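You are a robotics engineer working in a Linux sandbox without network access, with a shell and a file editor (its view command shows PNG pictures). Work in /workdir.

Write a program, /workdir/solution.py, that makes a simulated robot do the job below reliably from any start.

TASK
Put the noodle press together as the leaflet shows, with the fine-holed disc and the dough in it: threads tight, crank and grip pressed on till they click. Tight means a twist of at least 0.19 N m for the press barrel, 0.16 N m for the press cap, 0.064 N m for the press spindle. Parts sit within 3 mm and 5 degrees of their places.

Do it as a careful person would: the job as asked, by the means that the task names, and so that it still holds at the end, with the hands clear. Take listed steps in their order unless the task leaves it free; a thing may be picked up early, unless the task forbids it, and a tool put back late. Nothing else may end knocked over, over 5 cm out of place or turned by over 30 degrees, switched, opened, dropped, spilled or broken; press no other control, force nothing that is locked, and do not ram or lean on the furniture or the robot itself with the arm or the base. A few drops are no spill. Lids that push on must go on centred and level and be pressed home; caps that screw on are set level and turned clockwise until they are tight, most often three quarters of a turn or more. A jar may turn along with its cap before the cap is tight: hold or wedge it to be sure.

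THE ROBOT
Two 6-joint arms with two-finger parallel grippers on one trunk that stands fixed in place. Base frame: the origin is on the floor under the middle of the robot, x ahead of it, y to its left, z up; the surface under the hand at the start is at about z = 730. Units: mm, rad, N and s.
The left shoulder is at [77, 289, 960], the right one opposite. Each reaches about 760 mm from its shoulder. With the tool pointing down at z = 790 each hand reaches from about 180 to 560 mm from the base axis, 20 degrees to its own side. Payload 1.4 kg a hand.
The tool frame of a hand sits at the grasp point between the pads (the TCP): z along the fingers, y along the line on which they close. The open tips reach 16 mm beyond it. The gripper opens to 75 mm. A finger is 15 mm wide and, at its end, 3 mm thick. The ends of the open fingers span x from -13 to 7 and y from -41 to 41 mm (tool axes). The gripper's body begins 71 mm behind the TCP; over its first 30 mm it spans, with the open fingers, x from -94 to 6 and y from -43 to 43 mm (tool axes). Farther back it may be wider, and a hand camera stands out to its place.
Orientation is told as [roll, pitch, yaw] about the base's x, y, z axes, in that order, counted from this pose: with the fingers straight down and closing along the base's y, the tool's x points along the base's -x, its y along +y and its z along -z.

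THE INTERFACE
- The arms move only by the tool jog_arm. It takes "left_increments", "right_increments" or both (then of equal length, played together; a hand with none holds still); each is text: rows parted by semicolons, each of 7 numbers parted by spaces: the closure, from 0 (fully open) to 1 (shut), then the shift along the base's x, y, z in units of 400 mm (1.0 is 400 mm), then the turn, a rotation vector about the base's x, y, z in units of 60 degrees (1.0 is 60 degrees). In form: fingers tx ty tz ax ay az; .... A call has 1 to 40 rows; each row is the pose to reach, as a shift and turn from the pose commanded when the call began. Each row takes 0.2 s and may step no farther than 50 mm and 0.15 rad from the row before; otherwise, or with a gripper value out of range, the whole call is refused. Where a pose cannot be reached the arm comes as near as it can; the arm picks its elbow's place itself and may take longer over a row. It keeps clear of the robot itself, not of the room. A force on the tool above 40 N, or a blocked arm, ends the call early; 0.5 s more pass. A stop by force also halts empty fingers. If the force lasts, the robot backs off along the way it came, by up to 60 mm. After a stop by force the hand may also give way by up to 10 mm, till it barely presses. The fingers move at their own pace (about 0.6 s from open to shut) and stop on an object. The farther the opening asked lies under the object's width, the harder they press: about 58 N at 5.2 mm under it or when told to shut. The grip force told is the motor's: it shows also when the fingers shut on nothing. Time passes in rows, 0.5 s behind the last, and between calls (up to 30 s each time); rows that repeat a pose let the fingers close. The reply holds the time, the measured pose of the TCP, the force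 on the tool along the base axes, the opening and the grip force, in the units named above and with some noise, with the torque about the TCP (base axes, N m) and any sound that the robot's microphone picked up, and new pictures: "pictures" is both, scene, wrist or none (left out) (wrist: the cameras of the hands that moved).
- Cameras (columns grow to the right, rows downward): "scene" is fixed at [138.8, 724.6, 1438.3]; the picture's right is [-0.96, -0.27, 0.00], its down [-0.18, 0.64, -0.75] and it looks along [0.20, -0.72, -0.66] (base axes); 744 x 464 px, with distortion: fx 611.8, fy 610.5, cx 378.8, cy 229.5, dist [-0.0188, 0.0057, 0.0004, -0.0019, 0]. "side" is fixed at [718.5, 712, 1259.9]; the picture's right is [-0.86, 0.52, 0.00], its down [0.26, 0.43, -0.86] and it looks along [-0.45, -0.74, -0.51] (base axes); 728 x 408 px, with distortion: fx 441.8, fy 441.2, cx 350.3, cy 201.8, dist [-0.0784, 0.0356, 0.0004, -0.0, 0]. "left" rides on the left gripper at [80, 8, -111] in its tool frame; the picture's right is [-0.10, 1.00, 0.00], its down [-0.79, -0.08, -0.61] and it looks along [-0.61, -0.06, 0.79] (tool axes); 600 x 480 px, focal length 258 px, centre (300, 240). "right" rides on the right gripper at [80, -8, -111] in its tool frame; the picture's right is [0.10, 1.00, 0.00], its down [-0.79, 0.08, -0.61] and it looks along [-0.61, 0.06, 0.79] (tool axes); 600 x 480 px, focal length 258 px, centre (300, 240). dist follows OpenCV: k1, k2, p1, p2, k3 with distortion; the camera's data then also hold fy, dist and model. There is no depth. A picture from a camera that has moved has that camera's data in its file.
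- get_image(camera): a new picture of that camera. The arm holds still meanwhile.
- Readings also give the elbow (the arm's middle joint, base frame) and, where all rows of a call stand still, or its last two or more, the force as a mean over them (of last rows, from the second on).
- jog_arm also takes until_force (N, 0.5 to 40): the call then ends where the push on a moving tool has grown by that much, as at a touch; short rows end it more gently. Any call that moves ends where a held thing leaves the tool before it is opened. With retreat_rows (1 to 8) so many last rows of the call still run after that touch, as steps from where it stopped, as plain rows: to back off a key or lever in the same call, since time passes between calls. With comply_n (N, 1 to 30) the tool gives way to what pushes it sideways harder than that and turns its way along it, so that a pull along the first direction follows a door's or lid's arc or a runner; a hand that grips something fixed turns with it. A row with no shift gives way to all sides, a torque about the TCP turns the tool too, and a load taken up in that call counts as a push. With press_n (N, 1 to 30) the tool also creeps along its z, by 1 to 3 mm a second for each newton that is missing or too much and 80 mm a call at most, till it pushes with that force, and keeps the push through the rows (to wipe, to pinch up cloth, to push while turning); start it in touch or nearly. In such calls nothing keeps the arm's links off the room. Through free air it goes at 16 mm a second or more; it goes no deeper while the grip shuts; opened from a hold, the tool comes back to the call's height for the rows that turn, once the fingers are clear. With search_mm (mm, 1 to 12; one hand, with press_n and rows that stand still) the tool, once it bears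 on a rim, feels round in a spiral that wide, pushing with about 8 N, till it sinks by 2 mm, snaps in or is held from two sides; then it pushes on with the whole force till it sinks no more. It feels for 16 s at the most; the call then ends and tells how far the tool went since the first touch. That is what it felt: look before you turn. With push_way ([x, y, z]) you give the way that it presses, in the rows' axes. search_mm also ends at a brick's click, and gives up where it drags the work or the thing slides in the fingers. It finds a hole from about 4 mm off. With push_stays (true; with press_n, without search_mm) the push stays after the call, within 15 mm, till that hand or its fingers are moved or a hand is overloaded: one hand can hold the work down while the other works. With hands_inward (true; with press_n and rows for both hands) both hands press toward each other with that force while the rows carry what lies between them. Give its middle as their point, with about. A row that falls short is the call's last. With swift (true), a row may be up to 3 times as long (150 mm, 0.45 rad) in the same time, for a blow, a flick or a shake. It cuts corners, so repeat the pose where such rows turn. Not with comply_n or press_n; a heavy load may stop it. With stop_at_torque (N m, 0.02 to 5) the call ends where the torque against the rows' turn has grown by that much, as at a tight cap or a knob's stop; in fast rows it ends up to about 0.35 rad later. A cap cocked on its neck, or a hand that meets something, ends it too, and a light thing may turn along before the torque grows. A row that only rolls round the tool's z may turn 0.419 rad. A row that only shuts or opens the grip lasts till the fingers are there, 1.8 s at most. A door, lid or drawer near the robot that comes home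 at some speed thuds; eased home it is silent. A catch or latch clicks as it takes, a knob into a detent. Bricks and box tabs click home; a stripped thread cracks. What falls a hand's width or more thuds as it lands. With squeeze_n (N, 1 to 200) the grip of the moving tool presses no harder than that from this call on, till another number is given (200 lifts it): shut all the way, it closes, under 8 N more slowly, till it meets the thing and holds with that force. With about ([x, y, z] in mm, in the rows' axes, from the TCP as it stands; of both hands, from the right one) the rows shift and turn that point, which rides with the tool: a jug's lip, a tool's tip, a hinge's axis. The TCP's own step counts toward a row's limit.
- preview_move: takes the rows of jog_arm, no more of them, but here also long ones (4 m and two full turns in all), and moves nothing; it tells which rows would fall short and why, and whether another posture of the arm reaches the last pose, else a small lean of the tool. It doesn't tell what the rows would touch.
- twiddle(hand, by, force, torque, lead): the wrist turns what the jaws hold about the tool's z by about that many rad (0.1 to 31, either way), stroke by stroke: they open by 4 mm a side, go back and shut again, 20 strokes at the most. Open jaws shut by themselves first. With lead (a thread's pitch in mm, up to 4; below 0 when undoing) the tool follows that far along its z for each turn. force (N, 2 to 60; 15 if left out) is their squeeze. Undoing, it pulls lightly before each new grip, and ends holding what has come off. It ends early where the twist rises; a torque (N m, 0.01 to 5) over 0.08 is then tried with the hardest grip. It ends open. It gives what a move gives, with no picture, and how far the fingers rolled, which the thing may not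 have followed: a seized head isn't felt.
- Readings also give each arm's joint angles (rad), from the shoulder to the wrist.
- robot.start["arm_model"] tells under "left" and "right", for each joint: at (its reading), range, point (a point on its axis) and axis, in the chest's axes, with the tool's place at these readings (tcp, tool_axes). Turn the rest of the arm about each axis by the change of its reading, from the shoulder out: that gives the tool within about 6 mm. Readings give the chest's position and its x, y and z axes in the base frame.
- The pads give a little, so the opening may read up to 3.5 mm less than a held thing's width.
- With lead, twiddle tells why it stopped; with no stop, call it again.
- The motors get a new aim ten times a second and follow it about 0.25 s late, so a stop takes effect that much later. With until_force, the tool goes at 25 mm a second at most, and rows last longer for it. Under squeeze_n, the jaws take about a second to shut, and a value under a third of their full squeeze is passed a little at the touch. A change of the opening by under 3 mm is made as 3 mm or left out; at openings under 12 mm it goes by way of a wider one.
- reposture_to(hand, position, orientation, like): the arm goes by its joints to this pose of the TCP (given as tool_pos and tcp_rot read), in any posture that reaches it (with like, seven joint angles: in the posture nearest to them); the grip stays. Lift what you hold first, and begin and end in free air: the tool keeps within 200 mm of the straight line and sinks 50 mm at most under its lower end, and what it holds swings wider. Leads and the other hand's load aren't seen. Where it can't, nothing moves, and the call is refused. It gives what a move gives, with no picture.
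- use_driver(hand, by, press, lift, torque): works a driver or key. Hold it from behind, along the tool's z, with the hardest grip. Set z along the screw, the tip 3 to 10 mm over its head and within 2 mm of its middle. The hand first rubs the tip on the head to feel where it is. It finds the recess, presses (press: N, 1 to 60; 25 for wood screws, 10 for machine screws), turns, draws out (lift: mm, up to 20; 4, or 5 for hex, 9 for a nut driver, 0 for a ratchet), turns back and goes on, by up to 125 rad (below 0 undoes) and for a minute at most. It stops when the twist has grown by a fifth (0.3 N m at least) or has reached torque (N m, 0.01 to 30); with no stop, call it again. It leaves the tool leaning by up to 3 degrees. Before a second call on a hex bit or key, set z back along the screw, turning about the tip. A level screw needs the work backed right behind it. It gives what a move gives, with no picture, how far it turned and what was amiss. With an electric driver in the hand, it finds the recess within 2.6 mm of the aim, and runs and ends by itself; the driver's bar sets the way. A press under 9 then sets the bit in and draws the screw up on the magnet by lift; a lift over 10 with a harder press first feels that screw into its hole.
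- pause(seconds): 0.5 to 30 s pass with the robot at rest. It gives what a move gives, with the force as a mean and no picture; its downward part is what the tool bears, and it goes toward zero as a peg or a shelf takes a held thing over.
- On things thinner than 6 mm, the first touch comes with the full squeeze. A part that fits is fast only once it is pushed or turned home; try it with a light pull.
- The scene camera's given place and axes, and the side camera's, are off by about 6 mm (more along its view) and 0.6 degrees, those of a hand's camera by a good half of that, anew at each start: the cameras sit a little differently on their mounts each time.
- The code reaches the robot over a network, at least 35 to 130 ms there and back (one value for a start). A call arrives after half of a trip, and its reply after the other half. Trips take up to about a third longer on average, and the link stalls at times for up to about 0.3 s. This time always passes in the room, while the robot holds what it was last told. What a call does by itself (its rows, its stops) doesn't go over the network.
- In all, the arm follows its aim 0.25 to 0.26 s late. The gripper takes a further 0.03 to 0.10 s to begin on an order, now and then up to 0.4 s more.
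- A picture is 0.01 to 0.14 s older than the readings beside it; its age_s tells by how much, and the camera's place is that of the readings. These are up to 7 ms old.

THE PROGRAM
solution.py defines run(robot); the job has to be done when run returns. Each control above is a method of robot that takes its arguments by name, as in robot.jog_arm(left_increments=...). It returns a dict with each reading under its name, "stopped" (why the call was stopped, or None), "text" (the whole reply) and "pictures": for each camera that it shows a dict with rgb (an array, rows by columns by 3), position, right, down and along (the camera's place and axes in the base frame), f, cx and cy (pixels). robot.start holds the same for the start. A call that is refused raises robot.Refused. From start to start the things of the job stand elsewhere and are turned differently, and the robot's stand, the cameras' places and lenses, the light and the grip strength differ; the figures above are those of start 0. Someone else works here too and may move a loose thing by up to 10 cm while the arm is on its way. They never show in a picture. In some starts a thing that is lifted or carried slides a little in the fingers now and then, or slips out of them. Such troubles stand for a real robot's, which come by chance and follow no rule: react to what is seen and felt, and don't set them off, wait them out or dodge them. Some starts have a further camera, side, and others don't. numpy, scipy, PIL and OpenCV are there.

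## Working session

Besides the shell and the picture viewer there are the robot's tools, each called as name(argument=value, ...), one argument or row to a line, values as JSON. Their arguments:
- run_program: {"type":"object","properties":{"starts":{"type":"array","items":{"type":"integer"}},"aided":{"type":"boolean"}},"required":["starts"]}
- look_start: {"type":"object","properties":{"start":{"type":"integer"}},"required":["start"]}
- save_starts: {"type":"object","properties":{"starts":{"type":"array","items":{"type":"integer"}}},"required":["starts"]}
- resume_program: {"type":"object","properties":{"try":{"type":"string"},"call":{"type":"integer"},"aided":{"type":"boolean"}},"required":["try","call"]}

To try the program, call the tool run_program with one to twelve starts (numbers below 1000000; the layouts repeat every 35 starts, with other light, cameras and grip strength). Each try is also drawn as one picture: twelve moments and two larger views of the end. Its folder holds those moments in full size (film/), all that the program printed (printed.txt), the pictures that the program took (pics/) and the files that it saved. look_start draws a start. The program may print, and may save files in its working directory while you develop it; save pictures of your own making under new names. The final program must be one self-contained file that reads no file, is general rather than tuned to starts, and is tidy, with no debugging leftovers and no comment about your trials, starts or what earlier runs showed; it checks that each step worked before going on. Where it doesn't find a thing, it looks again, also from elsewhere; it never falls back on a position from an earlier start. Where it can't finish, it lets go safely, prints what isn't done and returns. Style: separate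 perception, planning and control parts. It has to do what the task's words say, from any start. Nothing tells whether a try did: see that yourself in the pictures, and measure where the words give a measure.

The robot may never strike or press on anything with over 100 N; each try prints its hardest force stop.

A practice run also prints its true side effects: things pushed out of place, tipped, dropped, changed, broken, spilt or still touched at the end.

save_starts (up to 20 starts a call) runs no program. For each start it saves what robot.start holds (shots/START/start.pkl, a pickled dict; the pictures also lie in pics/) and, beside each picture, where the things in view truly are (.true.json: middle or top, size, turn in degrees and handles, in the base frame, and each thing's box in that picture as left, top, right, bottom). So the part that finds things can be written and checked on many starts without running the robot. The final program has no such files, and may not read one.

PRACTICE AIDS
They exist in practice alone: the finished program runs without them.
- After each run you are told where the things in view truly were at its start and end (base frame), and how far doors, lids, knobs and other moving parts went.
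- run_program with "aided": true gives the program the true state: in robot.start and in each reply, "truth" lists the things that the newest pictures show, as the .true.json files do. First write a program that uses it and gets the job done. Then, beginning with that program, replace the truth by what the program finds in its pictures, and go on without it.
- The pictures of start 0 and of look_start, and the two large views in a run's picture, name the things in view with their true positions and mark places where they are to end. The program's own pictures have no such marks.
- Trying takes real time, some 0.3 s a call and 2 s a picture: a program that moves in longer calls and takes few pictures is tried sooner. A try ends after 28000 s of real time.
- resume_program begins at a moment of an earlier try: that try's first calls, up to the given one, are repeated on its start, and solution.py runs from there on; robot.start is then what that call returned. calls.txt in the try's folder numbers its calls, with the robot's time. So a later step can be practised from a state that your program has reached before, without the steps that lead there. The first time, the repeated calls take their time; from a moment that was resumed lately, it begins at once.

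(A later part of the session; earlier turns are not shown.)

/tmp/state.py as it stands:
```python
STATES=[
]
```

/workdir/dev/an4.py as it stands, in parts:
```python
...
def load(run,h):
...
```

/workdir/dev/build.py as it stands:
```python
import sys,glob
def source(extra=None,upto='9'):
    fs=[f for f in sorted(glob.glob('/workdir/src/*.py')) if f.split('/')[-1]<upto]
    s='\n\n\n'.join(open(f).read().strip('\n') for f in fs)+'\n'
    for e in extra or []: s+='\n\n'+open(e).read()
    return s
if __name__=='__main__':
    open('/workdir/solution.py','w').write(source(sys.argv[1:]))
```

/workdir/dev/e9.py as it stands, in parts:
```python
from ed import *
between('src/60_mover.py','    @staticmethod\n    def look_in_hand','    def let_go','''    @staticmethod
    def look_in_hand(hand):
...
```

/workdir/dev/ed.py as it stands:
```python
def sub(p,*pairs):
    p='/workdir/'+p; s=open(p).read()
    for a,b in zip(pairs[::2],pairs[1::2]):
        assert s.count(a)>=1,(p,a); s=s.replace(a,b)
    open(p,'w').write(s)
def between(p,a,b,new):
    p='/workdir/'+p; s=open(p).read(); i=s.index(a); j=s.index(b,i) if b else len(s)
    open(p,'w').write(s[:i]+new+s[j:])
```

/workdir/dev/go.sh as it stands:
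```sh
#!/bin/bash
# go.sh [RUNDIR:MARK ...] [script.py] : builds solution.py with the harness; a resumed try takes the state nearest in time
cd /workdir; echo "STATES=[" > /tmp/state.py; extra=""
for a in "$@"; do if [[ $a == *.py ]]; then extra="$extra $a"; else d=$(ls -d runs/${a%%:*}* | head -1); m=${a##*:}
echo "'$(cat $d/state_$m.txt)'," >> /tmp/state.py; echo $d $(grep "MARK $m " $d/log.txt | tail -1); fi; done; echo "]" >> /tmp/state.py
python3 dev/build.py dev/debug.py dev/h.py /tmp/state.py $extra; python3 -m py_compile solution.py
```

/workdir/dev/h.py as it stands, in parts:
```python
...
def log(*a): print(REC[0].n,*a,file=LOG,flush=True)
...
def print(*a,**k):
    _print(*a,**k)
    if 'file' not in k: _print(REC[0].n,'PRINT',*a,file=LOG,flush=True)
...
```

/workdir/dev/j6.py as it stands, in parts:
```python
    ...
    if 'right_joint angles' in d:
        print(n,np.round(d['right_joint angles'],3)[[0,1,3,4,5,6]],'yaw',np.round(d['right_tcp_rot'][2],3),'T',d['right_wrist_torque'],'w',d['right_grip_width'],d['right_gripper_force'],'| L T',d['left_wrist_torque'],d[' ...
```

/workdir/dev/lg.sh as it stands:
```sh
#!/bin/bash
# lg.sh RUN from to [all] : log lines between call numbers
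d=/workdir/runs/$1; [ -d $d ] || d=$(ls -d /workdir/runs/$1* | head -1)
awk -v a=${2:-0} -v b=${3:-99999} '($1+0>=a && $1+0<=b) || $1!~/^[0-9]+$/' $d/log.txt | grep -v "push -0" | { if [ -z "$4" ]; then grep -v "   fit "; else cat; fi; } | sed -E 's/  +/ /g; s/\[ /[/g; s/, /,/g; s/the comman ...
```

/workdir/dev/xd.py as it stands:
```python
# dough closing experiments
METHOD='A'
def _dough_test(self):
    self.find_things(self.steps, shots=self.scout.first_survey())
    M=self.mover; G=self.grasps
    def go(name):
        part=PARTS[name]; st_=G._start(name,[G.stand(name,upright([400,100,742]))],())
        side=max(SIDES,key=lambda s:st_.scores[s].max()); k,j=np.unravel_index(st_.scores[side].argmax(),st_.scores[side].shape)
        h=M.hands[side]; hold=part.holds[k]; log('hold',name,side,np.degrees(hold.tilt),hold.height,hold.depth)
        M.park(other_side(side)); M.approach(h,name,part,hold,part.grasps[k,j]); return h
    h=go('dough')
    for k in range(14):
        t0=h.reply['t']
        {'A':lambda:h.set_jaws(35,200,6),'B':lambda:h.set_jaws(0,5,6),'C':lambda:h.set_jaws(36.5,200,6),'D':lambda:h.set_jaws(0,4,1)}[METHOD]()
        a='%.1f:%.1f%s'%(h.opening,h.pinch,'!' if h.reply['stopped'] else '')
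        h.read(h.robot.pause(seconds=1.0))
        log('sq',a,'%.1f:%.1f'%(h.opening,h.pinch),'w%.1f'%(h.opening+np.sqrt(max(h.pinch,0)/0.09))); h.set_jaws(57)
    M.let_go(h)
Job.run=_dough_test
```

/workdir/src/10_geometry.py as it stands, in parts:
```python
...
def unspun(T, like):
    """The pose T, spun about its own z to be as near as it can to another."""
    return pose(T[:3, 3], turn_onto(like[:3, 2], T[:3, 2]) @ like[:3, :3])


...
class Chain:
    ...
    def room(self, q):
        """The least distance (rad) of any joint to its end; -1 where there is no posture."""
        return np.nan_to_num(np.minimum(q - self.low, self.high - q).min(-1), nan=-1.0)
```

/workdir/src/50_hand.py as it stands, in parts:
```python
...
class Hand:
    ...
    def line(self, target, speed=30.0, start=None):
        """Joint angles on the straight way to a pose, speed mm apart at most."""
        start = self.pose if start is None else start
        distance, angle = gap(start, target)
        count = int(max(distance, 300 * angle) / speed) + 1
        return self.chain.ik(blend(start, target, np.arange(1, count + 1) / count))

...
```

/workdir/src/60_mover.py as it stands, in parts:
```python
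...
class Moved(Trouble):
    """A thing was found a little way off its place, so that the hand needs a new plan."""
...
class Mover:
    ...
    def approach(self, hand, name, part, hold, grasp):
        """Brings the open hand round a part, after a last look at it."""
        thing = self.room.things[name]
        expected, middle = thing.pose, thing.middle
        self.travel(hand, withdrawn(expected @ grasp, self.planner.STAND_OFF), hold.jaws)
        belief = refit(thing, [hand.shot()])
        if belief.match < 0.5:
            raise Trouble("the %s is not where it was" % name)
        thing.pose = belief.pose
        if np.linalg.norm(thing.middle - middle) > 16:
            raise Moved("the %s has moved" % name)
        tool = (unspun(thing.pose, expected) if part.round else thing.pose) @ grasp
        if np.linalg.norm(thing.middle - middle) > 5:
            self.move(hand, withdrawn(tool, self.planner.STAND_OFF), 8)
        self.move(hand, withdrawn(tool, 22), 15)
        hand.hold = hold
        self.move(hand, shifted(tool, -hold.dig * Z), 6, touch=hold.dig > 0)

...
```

```bash
cd /workdir && for d in runs/039_start*; do echo == $d; grep " sq\| hold" $d/log.txt | cut -d' ' -f3- | tr '\n' '|' | cut -c1-600; echo; done; cat dev/debug.py | head -40; cat dev/mv.py
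```

```text
== runs/039_start11
dough left -100.0 71 5|36.4:1.1! 34.0:4.1 w40.7|34.0:3.9! 34.0:3.3 w40.1|33.0:5.7! 35.0:0.0 w35.0|34.7:1.9 34.7:0.6 w37.3|34.7:0.8 34.7:0.6 w37.3|35.0:0.6 35.0:0.4 w37.1|35.4:0.8 35.4:0.6 w38.0|35.4:0.9 35.4:0.4 w37.5|35.4:0.5 35.4:1.3 w39.2|36.0:0.2 36.0:0.0 w36.0|35.4:1.2 35.4:1.1 w38.9|36.0:0.1 36.0:0.0 w36.0|35.0:1.0 35.4:1.1 w38.9|35.4:0.7 35.4:1.6 w39.6|

== runs/039_start2
dough left -70.0 48 5|33.5:4.6! 33.5:4.8 w40.8|33.9:3.9! 33.9:3.7 w40.3|33.9:4.2! 33.9:4.2 w40.7|36.3:0.0! 33.9:3.7 w40.3|34.3:4.2! 34.3:3.9 w40.9|34.3:3.6! 34.3:3.1 w40.2|33.9:3.4! 33.9:2.8 w39.5|33.9:4.4! 33.9:3.7 w40.3|33.1:5.2! 33.9:3.6 w40.2|32.8:6.0! 34.7:3.1 w40.6|33.9:3.8! 33.9:3.9 w40.5|32.8:6.2! 35.1:0.2 w36.6|35.5:0.4 35.5:0.7 w38.3|35.5:0.4 35.5:0.4 w37.6|

== runs/039_start23
dough left -55.0 70 6|33.6:4.8! 33.6:5.1 w41.1|35.4:0.1! 34.8:0.1 w35.9|34.8:0.4 34.8:0.2 w36.3|34.8:0.5 34.8:0.6 w37.4|34.8:0.4 34.8:0.0 w34.8|34.8:0.4 34.8:0.2 w36.3|35.1:0.3 35.1:0.1 w36.2|35.1:0.5 35.1:0.4 w37.2|35.1:0.2 35.1:0.1 w36.2|35.1:0.1 35.1:0.0 w35.1|35.1:0.0 35.1:0.1 w36.2|35.1:0.3 35.1:0.6 w37.7|35.1:0.4 35.1:0.2 w36.6|35.1:0.6 35.1:0.4 w37.2|

== runs/039_start27
dough left -55.0 70 6|

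== runs/039_start31
dough left -55.0 70 6|35.5:2.5 35.5:2.9 w41.2|35.2:3.3! 35.0:2.4 w40.2|35.6:2.5 35.5:2.5 w40.8|34.7:2.7! 34.7:3.2 w40.7|35.2:2.1! 35.2:2.9 w40.9|32.8:5.9! 34.8:0.0 w34.8|34.9:0.9! 34.9:1.2 w38.6|35.0:1.0 35.0:0.8 w38.0|35.2:0.6 35.2:1.3 w39.0|34.8:1.4 34.7:0.9 w37.9|35.0:1.5! 35.0:1.9 w39.6|35.4:2.2 35.4:2.7 w40.9|34.6:3.2! 34.6:4.1 w41.3|35.3:3.5 35.3:3.5 w41.5|

== runs/039_start37
dough left -70.0 48 5|33.9:3.7! 33.9:3.1 w39.8|33.1:4.7! 33.1:4.6 w40.2|33.5:4.1! 33.5:4.3 w40.4|35.1:2.7! 35.1:2.7 w40.6|33.5:4.4! 33.5:4.0 w40.2|35.1:2.5! 35.1:2.8 w40.7|34.3:3.6! 34.3:3.7 w40.7|33.9:3.9! 33.9:4.3 w40.8|35.1:2.6 35.1:2.6 w40.5|34.7:2.4! 34.7:3.1 w40.6|35.1:2.7! 35.1:2.7 w40.6|34.3:2.8! 34.3:3.0 w40.1|34.3:3.6! 34.3:3.5 w40.5|33.9:4.3! 33.9:4.1 w40.6|

== runs/039_start46
dough left -100.0 71 5|35.5:2.6 35.5:2.6 w40.9|33.8:3.7! 33.8:4.0 w40.5|35.5:2.2 35.3:2.6 w40.7|33.8:4.0! 33.8:4.2 w40.6|35.3:2.3 35.3:2.6 w40.7|28.8:8.2! 34.8:0.9 w38.0|35.0:0.3! 35.0:0.8 w38.0|35.0:0.6 35.0:0.7 w37.8|35.3:0.8 35.3:0.2 w36.8|35.5:1.0 35.5:0.8 w38.5|36.2:0.0 36.2:0.0 w36.2|35.3:1.0 35.3:0.6 w37.9|35.3:1.0 35.3:0.4 w37.4|36.0:0.1 35.5:0.0 w35.5|

== runs/039_start58
dough left -70.0 70 6|35.3:2.7 35.3:2.7 w40.8|34.3:4.5! 34.3:4.0 w41.0|33.9:5.0! 33.9:4.9 w41.3|35.3:2.7 35.3:2.8 w40.9|33.9:4.7! 33.9:4.3 w40.8|35.3:2.7 35.3:2.4 w40.5|35.0:3.5! 35.0:2.8 w40.6|35.7:2.6 35.7:2.9 w41.4|35.0:3.8! 35.0:3.1 w40.9|32.5:6.2! 35.3:0.1 w36.4|35.3:0.2 35.3:0.4 w37.4|35.3:0.1 35.3:0.2 w36.8|35.3:0.5 35.3:0.3 w37.1|35.3:0.5 35.3:0.3 w37.1|

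import pickle,time,os,base64,zlib
np.set_printoptions(precision=2,suppress=True,linewidth=200)
class Rec:
    """logs calls; texts go to texts.txt"""
    def __init__(s,robot):
        s.r=robot; s.start=robot.start; s.Refused=robot.Refused; s.n=0; s.log=[]; s.truth={}; s.f=open('texts.txt','w'); s.keep('start',{},s.start); s.pic=0
    def keep(s,name,kw,r):
        d={k:v for k,v in r.items() if k!='pictures'}; d['call']=name; d['kw']=kw; s.log.append(d)
        for t in r.get('truth') or []: s.truth[t['name']]=t
        s.f.write('--- %d %s %s\n%s\n'%(s.n,name,{k:(v if 'incr' not in k else '%d rows, last %s'%(v.count(';')+1,v.split(';')[-1])) for k,v in kw.items()},r.get('text'))); s.f.flush()
    def __getattr__(s,name):
        def call(**kw):
            s.n+=1
            t0=time.time(); r=getattr(s.r,name)(**kw); s.f.write('wall %.1f\n'%(time.time()-t0)); s.keep(name,kw,r); return r
        return call
    def save(s): pickle.dump(s.log,open('log.pkl','wb'))
def crop(s,P,half=45,size=400,rot=True):
    c=s.project(np.array([P],float))[0]; h=half*s.focal/max(30,(np.array(P)-s.camera[:3,3])@s.camera[:3,2]); k=size/2/h
    M=np.array([[k,0,size/2-k*c[0]],[0,k,size/2-k*c[1]]])
    if rot: M=np.array([[-1,0,size],[0,-1,size]])@np.vstack([M,[0,0,1]])
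    return cv2.warpAffine(s.rgb[:,:,::-1].copy(),M,(size,size),flags=cv2.INTER_CUBIC),M
def overlay(s,bs,cam=None,screens=(),size=400,half=None):
    cam=s.camera if cam is None else cam
    C=np.vstack([place(b.pose,b.shape.corners[b.shape.corners[:,0]<(70 if len(bs)>1 else 999)]) for b in bs]); P=(C.min(0)+C.max(0))/2
    im,M=crop(s,P,half or np.linalg.norm(C-P,axis=1).max()*1.1+8,size)
    for b in bs:
        t=EdgeTrace(b,s,cam,list(screens)+[(o.shape,o.pose) for o in bs if o is not b])
        for p,o in zip(t.pixels@M[:,:2].T+M[:,2],t.outline):
            cv2.circle(im,(int(p[0]*16),int(p[1]*16)),14,(0,255,0) if o else (255,0,255),-1,cv2.LINE_AA,4)
    return im
def pack(s):
    d={k:v for k,v in s.__dict__.items() if k not in('tones','colours','slopes','free','frame','materials','own_masks')}; d['rgb']=cv2.imencode('.png',s.rgb)[1]; return d
def unpack(d):
    s=Shot.__new__(Shot); s.own_masks=None; s.__dict__.update(d); s.rgb=cv2.imdecode(d['rgb'],1); s.mask_hand(inverse(s.tool)@s.camera); return s
import io
def _named():
    d={('cls',k):v for k,v in globals().items() if isinstance(v,type) and v.__module__==Shape.__module__}
    d.update({('shape',k):v for k,v in SHAPES.items()}); d.update({('table',k,i):s.table for k,v in SHAPES.items() for i,s in enumerate(v.solids) if hasattr(s,'table')})
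    d.update({('step',s.name):s for s in STEPS}); d.update({('rest',k,i):r for k,v in LOOKS.items() for i,r in enumerate(v[1])}); return d
def dumps(o):
# moves of things that no hand is near
from lib import *
for run in sorted(sum([glob.glob('/workdir/runs/%s_start*'%a) for a in sys.argv[1:]],[])):
    try: L=pickle.load(open(run+'/log.pkl','rb'))
    except Exception: continue
    last={}; out=[]; prev=None
    for k,d in enumerate(L):
        if 'right_tool_pos' in d: P=[np.array(d[s+'_tool_pos']) for s in SIDES]; prev=prev or P
        for t in d.get('truth') or []:
            n=t['name']; c=np.array(t['centre'])
            if n in last and np.linalg.norm(c-last[n][0])>4 and last[n][0][2]<803 and not (n!='press ring' and n!='press barrel' and 'press ring' in last and np.linalg.norm((last[n][0]-last['press ring'][0])[:2])<60):
                near=min(np.linalg.norm(p-x) for p in P+prev for x in (c,last[n][0]))
                if near>62: out.append('  %d(%d) %s %s->%s y%d->%d near %d'%(k,last[n][2],n[-7:],last[n][0].astype(int),c.astype(int),last[n][1],t['yaw'],near))
            last[n]=(c,t['yaw'],k)
        prev=P
    print(run.split('/')[-1]); print('\n'.join(out[:7])) if out else None
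```

```bash
cd /workdir/dev && cat > br.py <<'EOF'
from lib import *
for run in sorted(sum([glob.glob('/workdir/runs/%s_start*'%a) for a in sys.argv[1:]],[])):
    try: L=pickle.load(open(run+'/log.pkl','rb'))
    except Exception: continue
    out=[]; last=None; shut=None
    for k,d in enumerate(L):
        if shut is None and max(d.get('left_gripper_force',0),d.get('right_gripper_force',0))>1.5: shut=(k,d['t'])
        for t in d.get('truth') or []:
            if t['name']=='press barrel':
                if last is None: first=t
                if last is None or np.linalg.norm(np.subtract(t['centre'],last['centre']))>1.5 or abs(t['yaw']-last['yaw'])>2:
                    out.append('%d t%.0f %s y%.0f tl%s'%(k,d.get('t',0),np.round(t['centre']).astype(int).tolist(),t['yaw'],t.get('tilt')))
                last=t
    print(run.split('/')[-1],'first grip',shut,' | '.join(out[:4]))
print(first)
EOF
OMP_NUM_THREADS=1 python3 br.py 039 035 036 2>&1 | cut -c1-260
```

```text
035_start10 first grip None 0 t0 [349, -187, 767] y91 tl90
035_start13 first grip (48, 93.2) 0 t0 [475, -399, 767] y101 tl90 | 48 t93 [472, -407, 767] y-110 tl90 | 49 t94 [466, -422, 767] y-110 tl90 | 105 t194 [477, -394, 767] y69 tl90
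035_start19 first grip (48, 98.9) 0 t0 [495, -220, 767] y74 tl90 | 48 t99 [486, -211, 767] y135 tl90 | 49 t100 [479, -203, 767] y135 tl90 | 98 t200 [481, -204, 767] y131 tl90
035_start2 first grip (48, 97.2) 0 t0 [449, -332, 767] y73 tl90 | 48 t97 [463, -312, 767] y55 tl90 | 91 t178 [465, -311, 767] y54 tl90 | 92 t179 [455, -309, 785] y53 tl87
035_start21 first grip (48, 98.5) 0 t0 [266, 46, 767] y-6 tl90 | 48 t98 [283, 40, 767] y-19 tl90 | 49 t100 [290, 38, 767] y-19 tl90 | 153 t316 [293, 37, 767] y-19 tl90
035_start22 first grip (48, 99.2) 0 t0 [597, 87, 767] y128 tl90 | 48 t99 [589, 83, 767] y-153 tl90 | 49 t101 [575, 76, 767] y-153 tl90 | 104 t221 [573, 75, 767] y-153 tl90
035_start3 first grip (48, 92.9) 0 t0 [595, 24, 767] y163 tl90 | 48 t93 [592, 27, 767] y132 tl90
035_start32 first grip (49, 101.3) 0 t0 [204, -75, 767] y46 tl90 | 49 t101 [224, -74, 767] y3 tl90 | 50 t103 [228, -74, 767] y3 tl90 | 150 t329 [223, -64, 784] y2 tl87
035_start4 first grip (49, 96.2) 0 t0 [264, -178, 767] y66 tl90 | 49 t96 [274, -181, 767] y-14 tl90 | 50 t98 [287, -184, 767] y-14 tl90 | 92 t197 [280, -169, 771] y-16 tl86
035_start9 first grip (48, 95.0) 0 t0 [593, -222, 767] y-138 tl90 | 48 t95 [589, -225, 767] y-143 tl90 | 131 t291 [575, -227, 774] y-130 tl92 | 133 t299 [462, -199, 807] y-2 tl89
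036_start10 first grip (49, 94.3) 0 t0 [349, -187, 767] y91 tl90 | 49 t94 [349, -187, 767] y83 tl90 | 50 t96 [353, -185, 790] y175 tl89 | 52 t102 [399, -436, 823] y-169 tl5
036_start11 first grip (50, 97.0) 0 t0 [310, 27, 767] y100 tl90 | 50 t97 [310, 27, 767] y-125 tl90 | 51 t98 [308, 24, 789] y58 tl90 | 53 t102 [451, -165, 802] y163 tl90
036_start14 first grip (48, 97.0) 0 t0 [605, -23, 766] y9 tl103 | 49 t98 [612, -70, 765] y-84 tl101 | 50 t0 [615, -94, 764] y-114 tl100 | 51 t102 [646, -290, 761] y100 tl97
036_start2 first grip (48, 94.9) 0 t0 [449, -332, 767] y73 tl90 | 48 t95 [450, -331, 767] y55 tl90 | 49 t96 [463, -312, 767] y55 tl90 | 95 t180 [447, -312, 783] y52 tl87
036_start23 first grip (48, 91.5) 0 t0 [242, -200, 767] y8 tl90 | 48 t92 [257, -200, 767] y2 tl90 | 49 t93 [94, -193, 69] y-166 tl90
036_start24 first grip (48, 92.7) 0 t0 [298, -196, 767] y141 tl90 | 48 t93 [298, -196, 767] y103 tl90 | 49 t94 [305, -193, 789] y-160 tl88 | 51 t100 [347, -492, 819] y-167 tl2
036_start27 first grip (48, 90.4) 0 t0 [624, -255, 767] y-39 tl90 | 1 t2 [627, -257, 767] y-39 tl90 | 2 t4 [623, -254, 767] y-40 tl90 | 8 t11 [628, -258, 767] y-40 tl90
036_start3 first grip (48, 92.5) 0 t0 [595, 24, 767] y163 tl90 | 48 t92 [592, 27, 767] y132 tl90 | 91 t176 [579, 21, 769] y110 tl95 | 93 t180 [382, 36, 798] y130 tl91
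036_start31 first grip (48, 94.4) 0 t0 [592, -420, 767] y166 tl90 | 48 t94 [570, -416, 767] y171 tl90 | 49 t96 [568, -416, 767] y171 tl90 | 142 t287 [557, -413, 777] y172 tl89
036_start8 first grip (48, 93.9) 0 t0 [500, -176, 767] y119 tl90 | 48 t94 [513, -167, 767] y34 tl90 | 49 t95 [521, -162, 767] y34 tl90 | 89 t175 [517, -167, 773] y33 tl89
039_start11 first grip (49, 75.5) 0 t0 [310, 27, 767] y100 tl90
039_start2 first grip (48, 74.3) 0 t0 [449, -332, 767] y73 tl90 | 48 t74 [449, -332, 767] y55 tl90 | 49 t76 [463, -312, 767] y55 tl90
039_start23 first grip (49, 74.5) 0 t0 [242, -200, 767] y8 tl90 | 49 t74 [242, -200, 767] y5 tl90 | 51 t77 [242, -200, 767] y2 tl90 | 53 t80 [244, -200, 767] y2 tl90
039_start27 first grip None 0 t0 [624, -255, 767] y-39 tl90 | 1 t2 [627, -257, 767] y-39 tl90 | 2 t4 [623, -254, 767] y-40 tl90 | 5 t0 [626, -256, 767] y-39 tl90
039_start31 first grip (49, 77.6) 0 t0 [592, -420, 767] y166 tl90 | 49 t78 [578, -418, 767] y171 tl90 | 50 t79 [568, -416, 767] y171 tl90
039_start37 first grip (49, 77.5) 0 t0 [449, -332, 767] y73 tl90 | 49 t78 [449, -332, 767] y55 tl90 | 50 t79 [462, -313, 767] y55 tl90
039_start46 first grip (48, 78.2) 0 t0 [310, 27, 767] y100 tl90 | 59 t95 [310, 27, 767] y62 tl90 | 66 t105 [310, 27, 767] y56 tl90 | 67 t107 [324, 47, 767] y56 tl90
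039_start58 first grip (48, 77.6) 0 t0 [242, -200, 767] y8 tl90 | 48 t78 [242, -200, 767] y5 tl90 | 50 t81 [242, -200, 767] y2 tl90 | 54 t86 [260, -200, 767] y2 tl90
{'name': 'press barrel', 'centre': [242.0, -200.0, 767.0], 'size': [50.0, 50.0, 110.0], 'yaw': 8.0, 'tilt': 90, 'foot_top_z': [742.0, 792.0]}
```

```bash
cd /workdir && sed -i "s/^METHOD='A'/METHOD='B'/" dev/xd.py && dev/go.sh dev/xd.py
```

```text
(no output)
```

run_program(
  starts=[2,11,23,31,46],
  aided=true,
)

```text
start 2: the program ran to its end; ended at 157 s after 91 calls; force stops 0; side effects: none; picture: runs/040_start2/film.png
truly, at the start (base frame, mm): fine-holed disc middle [379.0, 135.0, 753.0], turned -90.0 degrees; dough roll middle [682.0, 134.0, 766.0], turned -21.0 degrees; press piston middle [608.0, -34.0, 754.0], turned 61.0 degrees; press barrel middle [449.0, -332.0, 767.0], turned 73.0 degrees; press cap middle [337.0, -105.0, 757.0], turned -108.0 degrees; press spindle middle [559.0, -410.0, 801.0], turned -90.0 degrees; press crank middle [449.0, -415.0, 764.0], turned -90.0 degrees; wooden crank grip middle [464.0, -502.0, 753.0], turned -178.0 degrees; blue parts board middle [469.0, -120.0, 753.0], turned -90.0 degrees; ribbon disc middle [379.0, 220.0, 753.0], turned -90.0 degrees; press ring middle [509.0, -90.0, 751.0], turned -90.0 degrees; star disc middle [379.0, 50.0, 753.0], turned -90.0 degrees
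truly, at the end (base frame, mm): fine-holed disc middle [379.0, 135.0, 753.0], turned -90.0 degrees; dough roll middle [682.0, 136.0, 766.0], turned -22.0 degrees; press piston middle [608.0, -34.0, 754.0], turned 61.0 degrees; press barrel middle [463.0, -313.0, 767.0], turned 55.0 degrees; press cap middle [337.0, -105.0, 757.0], turned -108.0 degrees; press spindle middle [559.0, -410.0, 801.0], turned -90.0 degrees; press crank middle [449.0, -415.0, 764.0], turned -90.0 degrees; wooden crank grip middle [464.0, -502.0, 753.0], turned -178.0 degrees; noodle press leaflet middle [802.0, 58.0, 863.0], turned -90.0 degrees; press ring middle [509.0, -90.0, 751.0], turned -90.0 degrees; star disc middle [379.0, 50.0, 753.0], turned -90.0 degrees; ribbon disc middle [379.0, 220.0, 753.0], turned -90.0 degrees; blue parts board middle [469.0, -120.0, 753.0], turned -90.0 degrees

start 11: the program ran to its end; ended at 154 s after 91 calls; force stops 0; side effects: none; picture: runs/040_start11/film.png
truly, at the start (base frame, mm): fine-holed disc middle [329.0, 235.0, 753.0], turned -90.0 degrees; dough roll middle [640.0, 63.0, 770.0], turned 113.0 degrees; press piston middle [569.0, 290.0, 754.0], turned -8.0 degrees; press barrel middle [310.0, 27.0, 767.0], turned 100.0 degrees; press cap middle [273.0, -290.0, 757.0], turned -137.0 degrees; press spindle middle [509.0, -310.0, 801.0], turned -90.0 degrees; press crank middle [399.0, -315.0, 764.0], turned -90.0 degrees; wooden crank grip middle [515.0, 33.0, 753.0], turned -98.0 degrees; star disc middle [329.0, 150.0, 753.0], turned -90.0 degrees; ribbon disc middle [329.0, 320.0, 753.0], turned -90.0 degrees; press ring middle [459.0, 10.0, 751.0], turned -90.0 degrees; blue parts board middle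 [419.0, -20.0, 753.0], turned -90.0 degrees
truly, at the end (base frame, mm): fine-holed disc middle [329.0, 235.0, 753.0], turned -90.0 degrees; dough roll middle [639.0, 67.0, 769.0], turned 113.0 degrees; press piston middle [569.0, 290.0, 754.0], turned -8.0 degrees; press barrel middle [310.0, 27.0, 767.0], turned 100.0 degrees; press cap middle [273.0, -290.0, 757.0], turned -137.0 degrees; press spindle middle [509.0, -310.0, 801.0], turned -90.0 degrees; press crank middle [399.0, -315.0, 764.0], turned -90.0 degrees; wooden crank grip middle [515.0, 33.0, 753.0], turned -98.0 degrees; press ring middle [459.0, 10.0, 751.0], turned -90.0 degrees; blue parts board middle [419.0, -20.0, 753.0], turned -90.0 degrees; noodle press leaflet middle [759.0, 211.0, 863.0], turned -92.0 degrees; star disc middle [329.0, 150.0, 753.0], turned -90.0 degrees; ribbon disc middle [329.0, 320.0, 753.0], turned -90.0 degrees; green grating drum middle [579.0, 116.0, 429.0], turned 92.0 degrees

start 23: the program ran to its end; ended at 155 s after 91 calls; force stops 0; side effects: pr barrel on the floor; picture: runs/040_start23/film.png
truly, at the start (base frame, mm): fine-holed disc middle [329.0, 185.0, 753.0], turned -90.0 degrees; dough roll middle [637.0, 85.0, 760.0], turned 172.0 degrees; press piston middle [335.0, -70.0, 754.0], turned -42.0 degrees; press barrel middle [242.0, -200.0, 767.0], turned 8.0 degrees; press cap middle [498.0, -171.0, 757.0], turned -105.0 degrees; press spindle middle [509.0, -360.0, 801.0], turned -90.0 degrees; press crank middle [399.0, -365.0, 764.0], turned -90.0 degrees; wooden crank grip middle [301.0, -219.0, 753.0], turned -21.0 degrees; star disc middle [329.0, 100.0, 753.0], turned -90.0 degrees; ribbon disc middle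 [329.0, 270.0, 753.0], turned -90.0 degrees; press ring middle [459.0, -40.0, 751.0], turned -90.0 degrees; blue parts board middle [419.0, -70.0, 753.0], turned -90.0 degrees
truly, at the end (base frame, mm): fine-holed disc middle [329.0, 185.0, 753.0], turned -90.0 degrees; dough roll middle [639.0, 83.0, 757.0], turned -176.0 degrees; press piston middle [335.0, -70.0, 754.0], turned -42.0 degrees; press barrel middle [73.0, -337.0, 25.0], turned -4.0 degrees; press cap middle [498.0, -171.0, 757.0], turned -105.0 degrees; press spindle middle [509.0, -360.0, 801.0], turned -90.0 degrees; press crank middle [399.0, -365.0, 764.0], turned -90.0 degrees; wooden crank grip middle [301.0, -219.0, 753.0], turned -21.0 degrees; noodle press leaflet middle [770.0, 76.0, 863.0], turned -96.0 degrees; press ring middle [459.0, -40.0, 751.0], turned -90.0 degrees; blue parts board middle [419.0, -70.0, 753.0], turned -90.0 degrees; star disc middle [329.0, 100.0, 753.0], turned -90.0 degrees; ribbon disc middle [329.0, 270.0, 753.0], turned -90.0 degrees; green grating drum middle [579.0, 66.0, 429.0], turned 92.0 degrees; yellow grating drum middle [484.0, 66.0, 429.0], turned 91.0 degrees; wooden pusher middle [709.0, 80.0, 431.0], turned -90.0 degrees

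start 31: the program ran to its end; ended at 162 s after 92 calls; force stops 0; side effects: pr dough broken; picture: runs/040_start31/film.png
truly, at the start (base frame, mm): fine-holed disc middle [329.0, 135.0, 753.0], turned -90.0 degrees; dough roll middle [639.0, -14.0, 753.0], turned -112.0 degrees; press piston middle [364.0, -105.0, 754.0], turned 104.0 degrees; press barrel middle [592.0, -420.0, 767.0], turned 166.0 degrees; press cap middle [461.0, -306.0, 757.0], turned -143.0 degrees; press spindle middle [509.0, -410.0, 801.0], turned -90.0 degrees; press crank middle [399.0, -415.0, 764.0], turned -90.0 degrees; wooden crank grip middle [524.0, -447.0, 753.0], turned 175.0 degrees; star disc middle [329.0, 50.0, 753.0], turned -90.0 degrees; ribbon disc middle [329.0, 220.0, 753.0], turned -90.0 degrees; press ring middle [459.0, -90.0, 751.0], turned -90.0 degrees; blue parts board middle [419.0, -120.0, 753.0], turned -90.0 degrees
truly, at the end (base frame, mm): fine-holed disc middle [329.0, 135.0, 753.0], turned -90.0 degrees; dough roll middle [642.0, -19.0, 750.0], turned -90.0 degrees; press piston middle [364.0, -105.0, 754.0], turned 104.0 degrees; press barrel middle [568.0, -416.0, 767.0], turned 171.0 degrees; press cap middle [461.0, -306.0, 757.0], turned -143.0 degrees; press spindle middle [509.0, -410.0, 801.0], turned -90.0 degrees; press crank middle [399.0, -415.0, 764.0], turned -90.0 degrees; wooden crank grip middle [520.0, -447.0, 753.0], turned 175.0 degrees; press ring middle [459.0, -90.0, 751.0], turned -90.0 degrees; noodle press leaflet middle [779.0, 81.0, 863.0], turned -89.0 degrees; blue parts board middle [419.0, -120.0, 753.0], turned -90.0 degrees; star disc middle [329.0, 50.0, 753.0], turned -90.0 degrees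; ribbon disc middle [329.0, 220.0, 753.0], turned -90.0 degrees

start 46: the program ran to its end; ended at 162 s after 91 calls; force stops 0; side effects: none; picture: runs/040_start46/film.png
truly, at the start (base frame, mm): fine-holed disc middle [329.0, 235.0, 753.0], turned -90.0 degrees; dough roll middle [640.0, 63.0, 770.0], turned 113.0 degrees; press piston middle [569.0, 290.0, 754.0], turned -8.0 degrees; press barrel middle [310.0, 27.0, 767.0], turned 100.0 degrees; press cap middle [273.0, -290.0, 757.0], turned -137.0 degrees; press spindle middle [509.0, -310.0, 801.0], turned -90.0 degrees; press crank middle [399.0, -315.0, 764.0], turned -90.0 degrees; wooden crank grip middle [515.0, 33.0, 753.0], turned -98.0 degrees; star disc middle [329.0, 150.0, 753.0], turned -90.0 degrees; ribbon disc middle [329.0, 320.0, 753.0], turned -90.0 degrees; press ring middle [459.0, 10.0, 751.0], turned -90.0 degrees; blue parts board middle [419.0, -20.0, 753.0], turned -90.0 degrees
truly, at the end (base frame, mm): fine-holed disc middle [329.0, 235.0, 753.0], turned -90.0 degrees; dough roll middle [636.0, 66.0, 767.0], turned 110.0 degrees; press piston middle [569.0, 290.0, 754.0], turned -8.0 degrees; press barrel middle [310.0, 27.0, 767.0], turned 100.0 degrees; press cap middle [273.0, -290.0, 757.0], turned -137.0 degrees; press spindle middle [509.0, -310.0, 801.0], turned -90.0 degrees; press crank middle [399.0, -315.0, 764.0], turned -90.0 degrees; wooden crank grip middle [515.0, 33.0, 753.0], turned -98.0 degrees; press ring middle [459.0, 10.0, 751.0], turned -90.0 degrees; blue parts board middle [419.0, -20.0, 753.0], turned -90.0 degrees; noodle press leaflet middle [759.0, 211.0, 863.0], turned -92.0 degrees; star disc middle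 [329.0, 150.0, 753.0], turned -90.0 degrees; ribbon disc middle [329.0, 320.0, 753.0], turned -90.0 degrees; wooden pusher middle [709.0, 130.0, 431.0], turned -90.0 degrees
```

```bash
cd /workdir && for d in runs/040_start*; do echo == $d; grep " sq\| hold" $d/log.txt | cut -d' ' -f3- | tr '\n' '|' | cut -c1-600; echo; done; dev/lg.sh 039_start27 40 60 all
```

```text
== runs/040_start11
dough left -100.0 71 5|33.7:3.7 33.7:4.0 w40.4|33.3:4.1 33.3:4.6 w40.4|33.0:5.2 33.0:5.3 w40.7|32.6:5.3 32.6:5.8 w40.6|32.6:4.9 32.6:5.9 w40.7|32.6:6.1 32.6:6.1 w40.8|32.6:5.7 32.6:6.1 w40.8|32.6:5.7 32.6:5.7 w40.6|32.6:5.8 32.6:6.1 w40.8|32.6:6.4 32.6:5.8 w40.6|34.3:3.5 34.3:3.6 w40.6|33.0:5.2 33.0:4.8 w40.3|32.6:5.1 32.6:6.0 w40.8|32.6:5.6 32.6:5.7 w40.6|

== runs/040_start2
dough left -70.0 48 5|32.8:6.2 32.8:5.3 w40.5|33.1:4.8 33.1:5.2 w40.7|32.8:5.6 32.8:5.3 w40.5|32.8:5.8 32.8:5.8 w40.8|32.4:6.7 32.4:6.9 w41.2|33.9:4.1 33.9:4.2 w40.7|32.8:5.5 32.8:6.1 w41.0|32.8:5.9 32.8:5.9 w40.9|33.9:4.7 33.9:3.7 w40.3|32.8:5.7 32.8:5.6 w40.7|32.8:6.3 32.8:6.3 w41.2|32.8:6.4 32.8:6.0 w41.0|32.8:6.3 32.8:6.1 w41.0|32.8:5.4 32.8:6.4 w41.2|

== runs/040_start23
dough left -70.0 70 6|32.8:6.2 32.8:6.0 w41.0|32.8:6.4 32.8:6.8 w41.5|32.8:6.2 32.8:6.7 w41.4|32.8:6.4 32.8:7.0 w41.6|32.8:6.6 32.8:6.9 w41.6|32.8:6.3 32.8:6.6 w41.4|33.3:4.7 33.3:5.3 w41.0|33.1:6.0 33.1:5.7 w41.1|32.8:7.0 32.8:6.9 w41.6|34.2:3.9 34.2:4.4 w41.2|34.5:3.7 34.5:4.0 w41.2|33.3:5.2 33.3:5.0 w40.8|33.9:4.5 33.9:4.5 w41.0|34.2:3.4 34.2:4.0 w40.9|

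== runs/040_start31
dough right -55.0 70 6|30.2:14.0 29.2:6.9 w38.0|30.5:4.2 30.4:4.0 w37.1|30.1:5.2 30.1:5.1 w37.6|30.5:4.0 30.5:3.8 w37.0|30.5:4.7 30.5:4.5 w37.6|29.6:5.7 29.6:5.8 w37.6|29.6:5.7 29.6:6.1 w37.8|30.2:5.0 30.2:4.7 w37.4|29.9:5.8 29.9:5.2 w37.5|29.8:5.3 29.8:5.1 w37.3|29.6:5.3 29.6:5.6 w37.5|30.4:5.1 30.4:5.0 w37.9|30.5:4.2 30.5:4.2 w37.3|30.6:3.7 30.6:3.9 w37.2|

== runs/040_start46
dough left -100.0 71 5|32.9:6.0 32.9:5.5 w40.7|32.6:6.3 32.6:5.4 w40.3|32.9:5.6 32.9:5.8 w40.9|34.6:2.7 34.6:3.1 w40.5|33.1:4.7 33.1:5.0 w40.6|32.9:4.8 32.9:5.3 w40.6|33.4:4.5 33.4:4.5 w40.5|33.6:4.0 33.6:3.9 w40.2|33.1:4.9 33.1:4.2 w39.9|33.6:4.6 33.6:3.9 w40.2|34.3:3.1 34.3:3.5 w40.5|33.1:5.5 33.1:5.2 w40.7|32.9:5.8 32.9:6.1 w41.1|32.6:5.7 32.6:5.6 w40.5|

43 stock missing {'spare disc 0': ([376,180,747],1.64),'spare disc 2': ([382,9,747],1.63),'disc': ([379,95,747],1.63),'spindle': ([582,-443,801],1.59),'piston': ([481,243,751],1.57),'cap': (
43 hold dough left -55.0 70 6
45 fit dough [8.7 0.2 -1.9] [0.1 2.9 -1.4] m 0.69 s 1.00
47 Traceback (most recent call last):
 File "solution.py",line 3127,in run
 else: JOB[0]=Job(r); JOB[0].run()
 ~~~~~~~~~~^^
 File "solution.py",line 3148,in _dough_test
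 h=go('dough')
 File "solution.py",line 3147,in go
 M.park(other_side(side)); M.approach(h,name,part,hold,part.grasps[k,j]); return h
 ~~~~~~~~~~^^^^^^^^^^^^^^^^^^^^^^^^^^^^^^^^^^^
 File "solution.py",line 2378,in approach
 self.move(hand,shifted(tool,-hold.dig * Z),6,touch=hold.dig > 0)
 ~~~~~~~~~^^^^^^^^^^^^^^^^^^^^^^^^^^^^^^^^^^^^^^^^^^^^^^^^^^^^^^^^^^^
 File "solution.py",line 2319,in move
 raise Trouble("the %s hand cannot go straight on" % hand.side)
<run_path>.Trouble: the left hand cannot go straight on

47 END wall 120
```

```bash
cd /workdir/dev && grep -n "give" ../src/*.py | grep -v "give_way\|gives\|given" && python3 - <<'EOF'
from ed import *
sub('src/60_mover.py','''        thing.pose = belief.pose
        if np.linalg.norm(thing.middle - middle) > 16:
            raise Moved("the %s has moved" % name)
        tool = (unspun(thing.pose, expected) if part.round else thing.pose) @ grasp
''','''        thing.pose = belief.pose
        tool = (unspun(thing.pose, expected) if part.round else thing.pose) @ grasp
        if np.linalg.norm(thing.middle - middle) > 16 or hand.chain.room(hand.line(tool, 6)).min() < 0.02:
            raise Moved("the %s has moved" % name)
''')
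EOF
sed -i "s/^METHOD='B'/METHOD='E'/; s/'D':lambda:h.set_jaws(0,4,1)/'E':lambda:(h.set_jaws(45,200,3),h.set_jaws(0,4.5,6))/; s/range(14)/range(10)/" xd.py && cd .. && dev/go.sh dev/xd.py
```

```text
../src/42_grasps.py:69:    leans lists the angles at which it can be set down. A soft part is pressed in by give and no more. It is
../src/42_grasps.py:78:    give: float = 0.0
../src/42_grasps.py:99:                  + makeshifts(41, (48, 60, 71), (5, 16, -18), (9, 11, -28)), 200, leans=(0.0, FLAT), give=6, reversible=True),
../src/60_mover.py:36:        if hand.cargo and ("left the tool" in stopped or hand.pinch < 0.9 or hand.opening < hand.hold.width - PARTS[hand.cargo.name].give - 6):
../src/60_mover.py:110:        hand.set_jaws(hold.width - part.give if part.give else 0, part.squeeze, 6)
../src/60_mover.py:111:        if not -4.4 - part.give < hand.opening - hold.width < 2 or hand.pinch < 1.2:
../src/60_mover.py:119:        if part.give:
```

run_program(
  starts=[31,66,101,136,0,1],
  aided=true,
)

```text
start 31: the program ran to its end; ended at 142 s after 90 calls; force stops 0; side effects: none; picture: runs/041_start31/film.png
truly, at the start (base frame, mm): fine-holed disc middle [329.0, 135.0, 753.0], turned -90.0 degrees; dough roll middle [639.0, -14.0, 753.0], turned -112.0 degrees; press piston middle [364.0, -105.0, 754.0], turned 104.0 degrees; press barrel middle [592.0, -420.0, 767.0], turned 166.0 degrees; press cap middle [461.0, -306.0, 757.0], turned -143.0 degrees; press spindle middle [509.0, -410.0, 801.0], turned -90.0 degrees; press crank middle [399.0, -415.0, 764.0], turned -90.0 degrees; wooden crank grip middle [524.0, -447.0, 753.0], turned 175.0 degrees; star disc middle [329.0, 50.0, 753.0], turned -90.0 degrees; ribbon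 disc middle [329.0, 220.0, 753.0], turned -90.0 degrees; press ring middle [459.0, -90.0, 751.0], turned -90.0 degrees; blue parts board middle [419.0, -120.0, 753.0], turned -90.0 degrees
truly, at the end (base frame, mm): fine-holed disc middle [329.0, 135.0, 753.0], turned -90.0 degrees; dough roll middle [641.0, -22.0, 750.0], turned -90.0 degrees; press piston middle [364.0, -105.0, 754.0], turned 104.0 degrees; press barrel middle [568.0, -416.0, 767.0], turned 171.0 degrees; press cap middle [461.0, -306.0, 757.0], turned -143.0 degrees; press spindle middle [509.0, -410.0, 801.0], turned -90.0 degrees; press crank middle [399.0, -415.0, 764.0], turned -90.0 degrees; wooden crank grip middle [520.0, -447.0, 753.0], turned 174.0 degrees; press ring middle [459.0, -90.0, 751.0], turned -90.0 degrees; noodle press leaflet middle [777.0, 80.0, 863.0], turned -89.0 degrees; blue parts board middle [419.0, -120.0, 753.0], turned -90.0 degrees; star disc middle [329.0, 50.0, 753.0], turned -90.0 degrees; ribbon disc middle [329.0, 220.0, 753.0], turned -90.0 degrees

start 66: the program ran to its end; ended at 143 s after 90 calls; force stops 0; side effects: none; picture: runs/041_start66/film.png
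truly, at the start (base frame, mm): fine-holed disc middle [329.0, 135.0, 753.0], turned -90.0 degrees; dough roll middle [639.0, -14.0, 753.0], turned -112.0 degrees; press piston middle [364.0, -105.0, 754.0], turned 104.0 degrees; press barrel middle [592.0, -420.0, 767.0], turned 166.0 degrees; press cap middle [461.0, -306.0, 757.0], turned -143.0 degrees; press spindle middle [509.0, -410.0, 801.0], turned -90.0 degrees; press crank middle [399.0, -415.0, 764.0], turned -90.0 degrees; wooden crank grip middle [523.0, -447.0, 753.0], turned 175.0 degrees; star disc middle [329.0, 50.0, 753.0], turned -90.0 degrees; ribbon disc middle [329.0, 220.0, 753.0], turned -90.0 degrees; press ring middle [459.0, -90.0, 751.0], turned -90.0 degrees; blue parts board middle [419.0, -120.0, 753.0], turned -90.0 degrees
truly, at the end (base frame, mm): fine-holed disc middle [329.0, 135.0, 753.0], turned -90.0 degrees; dough roll middle [641.0, -14.0, 750.0], turned -89.0 degrees; press piston middle [364.0, -105.0, 754.0], turned 104.0 degrees; press barrel middle [568.0, -416.0, 767.0], turned 171.0 degrees; press cap middle [461.0, -306.0, 757.0], turned -143.0 degrees; press spindle middle [509.0, -410.0, 801.0], turned -90.0 degrees; press crank middle [399.0, -415.0, 764.0], turned -90.0 degrees; wooden crank grip middle [520.0, -447.0, 753.0], turned 175.0 degrees; press ring middle [459.0, -90.0, 751.0], turned -90.0 degrees; blue parts board middle [419.0, -120.0, 753.0], turned -90.0 degrees; noodle press leaflet middle [777.0, 80.0, 863.0], turned -89.0 degrees; star disc middle [329.0, 50.0, 753.0], turned -90.0 degrees; ribbon disc middle [329.0, 220.0, 753.0], turned -90.0 degrees

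start 101: the program ran to its end; ended at 145 s after 90 calls; force stops 0; side effects: none; picture: runs/041_start101/film.png
truly, at the start (base frame, mm): fine-holed disc middle [329.0, 135.0, 753.0], turned -90.0 degrees; dough roll middle [639.0, -14.0, 753.0], turned -112.0 degrees; press piston middle [364.0, -105.0, 754.0], turned 104.0 degrees; press barrel middle [592.0, -420.0, 767.0], turned 166.0 degrees; press cap middle [461.0, -306.0, 757.0], turned -143.0 degrees; press spindle middle [509.0, -410.0, 801.0], turned -90.0 degrees; press crank middle [399.0, -415.0, 764.0], turned -90.0 degrees; wooden crank grip middle [524.0, -447.0, 753.0], turned 175.0 degrees; star disc middle [329.0, 50.0, 753.0], turned -90.0 degrees; blue parts board middle [419.0, -120.0, 753.0], turned -90.0 degrees; press ring middle [459.0, -90.0, 751.0], turned -90.0 degrees; ribbon disc middle [329.0, 220.0, 753.0], turned -90.0 degrees
truly, at the end (base frame, mm): fine-holed disc middle [329.0, 135.0, 753.0], turned -90.0 degrees; dough roll middle [641.0, -14.0, 750.0], turned 89.0 degrees; press piston middle [364.0, -105.0, 754.0], turned 104.0 degrees; press barrel middle [568.0, -416.0, 767.0], turned 171.0 degrees; press cap middle [461.0, -306.0, 757.0], turned -143.0 degrees; press spindle middle [509.0, -410.0, 801.0], turned -90.0 degrees; press crank middle [399.0, -415.0, 764.0], turned -90.0 degrees; wooden crank grip middle [520.0, -447.0, 753.0], turned 174.0 degrees; press ring middle [459.0, -90.0, 751.0], turned -90.0 degrees; noodle press leaflet middle [778.0, 80.0, 863.0], turned -89.0 degrees; blue parts board middle [419.0, -120.0, 753.0], turned -90.0 degrees; star disc middle [329.0, 50.0, 753.0], turned -90.0 degrees; ribbon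 disc middle [329.0, 220.0, 753.0], turned -90.0 degrees

start 136: the program ran to its end; ended at 141 s after 90 calls; force stops 0; side effects: none; picture: runs/041_start136/film.png
truly, at the start (base frame, mm): fine-holed disc middle [329.0, 135.0, 753.0], turned -90.0 degrees; dough roll middle [639.0, -14.0, 753.0], turned -112.0 degrees; press piston middle [364.0, -105.0, 754.0], turned 104.0 degrees; press barrel middle [592.0, -420.0, 767.0], turned 166.0 degrees; press cap middle [461.0, -306.0, 757.0], turned -143.0 degrees; press spindle middle [509.0, -410.0, 801.0], turned -90.0 degrees; press crank middle [399.0, -415.0, 764.0], turned -90.0 degrees; wooden crank grip middle [523.0, -447.0, 753.0], turned 175.0 degrees; star disc middle [329.0, 50.0, 753.0], turned -90.0 degrees; ribbon disc middle [329.0, 220.0, 753.0], turned -90.0 degrees; press ring middle [459.0, -90.0, 751.0], turned -90.0 degrees; blue parts board middle [419.0, -120.0, 753.0], turned -90.0 degrees
truly, at the end (base frame, mm): fine-holed disc middle [329.0, 135.0, 753.0], turned -90.0 degrees; dough roll middle [641.0, -27.0, 750.0], turned -92.0 degrees; press piston middle [364.0, -105.0, 754.0], turned 104.0 degrees; press barrel middle [568.0, -416.0, 767.0], turned 171.0 degrees; press cap middle [461.0, -306.0, 757.0], turned -143.0 degrees; press spindle middle [509.0, -410.0, 801.0], turned -90.0 degrees; press crank middle [399.0, -415.0, 764.0], turned -90.0 degrees; wooden crank grip middle [520.0, -447.0, 753.0], turned 175.0 degrees; press ring middle [459.0, -90.0, 751.0], turned -90.0 degrees; blue parts board middle [419.0, -120.0, 753.0], turned -90.0 degrees; noodle press leaflet middle [778.0, 80.0, 863.0], turned -89.0 degrees; star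 disc middle [329.0, 50.0, 753.0], turned -90.0 degrees; ribbon disc middle [329.0, 220.0, 753.0], turned -90.0 degrees

start 0: the program ran to its end; ended at 136 s after 89 calls; force stops 0; side effects: none; picture: runs/041_start0/film.png
truly, at the start (base frame, mm): fine-holed disc middle [279.0, 185.0, 753.0], turned -90.0 degrees; dough roll middle [495.0, 226.0, 783.0], turned -161.0 degrees; press piston middle [384.0, 268.0, 754.0], turned 86.0 degrees; press barrel middle [290.0, 0.0, 767.0], turned 54.0 degrees; press cap middle [209.0, -92.0, 757.0], turned 25.0 degrees; press spindle middle [459.0, -360.0, 801.0], turned -90.0 degrees; press crank middle [349.0, -365.0, 764.0], turned -90.0 degrees; wooden crank grip middle [472.0, -31.0, 753.0], turned 129.0 degrees; star disc middle [279.0, 100.0, 753.0], turned -90.0 degrees; blue parts board middle [369.0, -70.0, 753.0], turned -90.0 degrees; press ring middle [409.0, -40.0, 751.0], turned -90.0 degrees; ribbon disc middle [279.0, 270.0, 753.0], turned -90.0 degrees; noodle press leaflet middle [701.0, 155.0, 863.0], turned -88.0 degrees
truly, at the end (base frame, mm): fine-holed disc middle [279.0, 185.0, 753.0], turned -90.0 degrees; dough roll middle [496.0, 228.0, 783.0], turned -159.0 degrees; press piston middle [384.0, 268.0, 754.0], turned 86.0 degrees; press barrel middle [269.0, 12.0, 767.0], turned 151.0 degrees; press cap middle [209.0, -92.0, 757.0], turned 25.0 degrees; press spindle middle [459.0, -360.0, 801.0], turned -90.0 degrees; press crank middle [349.0, -365.0, 764.0], turned -90.0 degrees; wooden crank grip middle [472.0, -31.0, 753.0], turned 129.0 degrees; ribbon disc middle [279.0, 270.0, 753.0], turned -90.0 degrees; noodle press leaflet middle [701.0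, 155.0, 863.0], turned -88.0 degrees; star disc middle [279.0, 100.0, 753.0], turned -90.0 degrees; press ring middle [409.0, -40.0, 751.0], turned -90.0 degrees; blue parts board middle [369.0, -70.0, 753.0], turned -90.0 degrees

start 1: the program ran to its end; ended at 139 s after 90 calls; force stops 0; side effects: none; picture: runs/041_start1/film.png
truly, at the start (base frame, mm): fine-holed disc middle [279.0, 235.0, 753.0], turned -90.0 degrees; dough roll middle [197.0, 95.0, 783.0], turned -145.0 degrees; press piston middle [399.0, 243.0, 754.0], turned -41.0 degrees; press barrel middle [515.0, -24.0, 767.0], turned 135.0 degrees; press cap middle [284.0, -328.0, 757.0], turned 1.0 degrees; press spindle middle [459.0, -310.0, 801.0], turned -90.0 degrees; press crank middle [349.0, -315.0, 764.0], turned -90.0 degrees; wooden crank grip middle [302.0, -206.0, 753.0], turned 166.0 degrees; star disc middle [279.0, 150.0, 753.0], turned -90.0 degrees; press ring middle [409.0, 10.0, 751.0], turned -90.0 degrees; blue parts board middle [369.0, -20.0, 753.0], turned -90.0 degrees; ribbon disc middle [279.0, 320.0, 753.0], turned -90.0 degrees; noodle press leaflet middle [707.0, 141.0, 863.0], turned -80.0 degrees
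truly, at the end (base frame, mm): fine-holed disc middle [279.0, 235.0, 753.0], turned -90.0 degrees; dough roll middle [196.0, 95.0, 783.0], turned -148.0 degrees; press piston middle [399.0, 243.0, 754.0], turned -41.0 degrees; press barrel middle [492.0, -30.0, 767.0], turned -164.0 degrees; press cap middle [284.0, -328.0, 757.0], turned 1.0 degrees; press spindle middle [459.0, -310.0, 801.0], turned -90.0 degrees; press crank middle [349.0, -315.0, 764.0], turned -90.0 degrees; wooden crank grip middle [302.0, -206.0, 753.0], turned 166.0 degrees; star disc middle [279.0, 150.0, 753.0], turned -90.0 degrees; blue parts board middle [369.0, -20.0, 753.0], turned -90.0 degrees; press ring middle [409.0, 10.0, 751.0], turned -90.0 degrees; ribbon disc middle [279.0, 320.0, 753.0], turned -90.0 degrees
```

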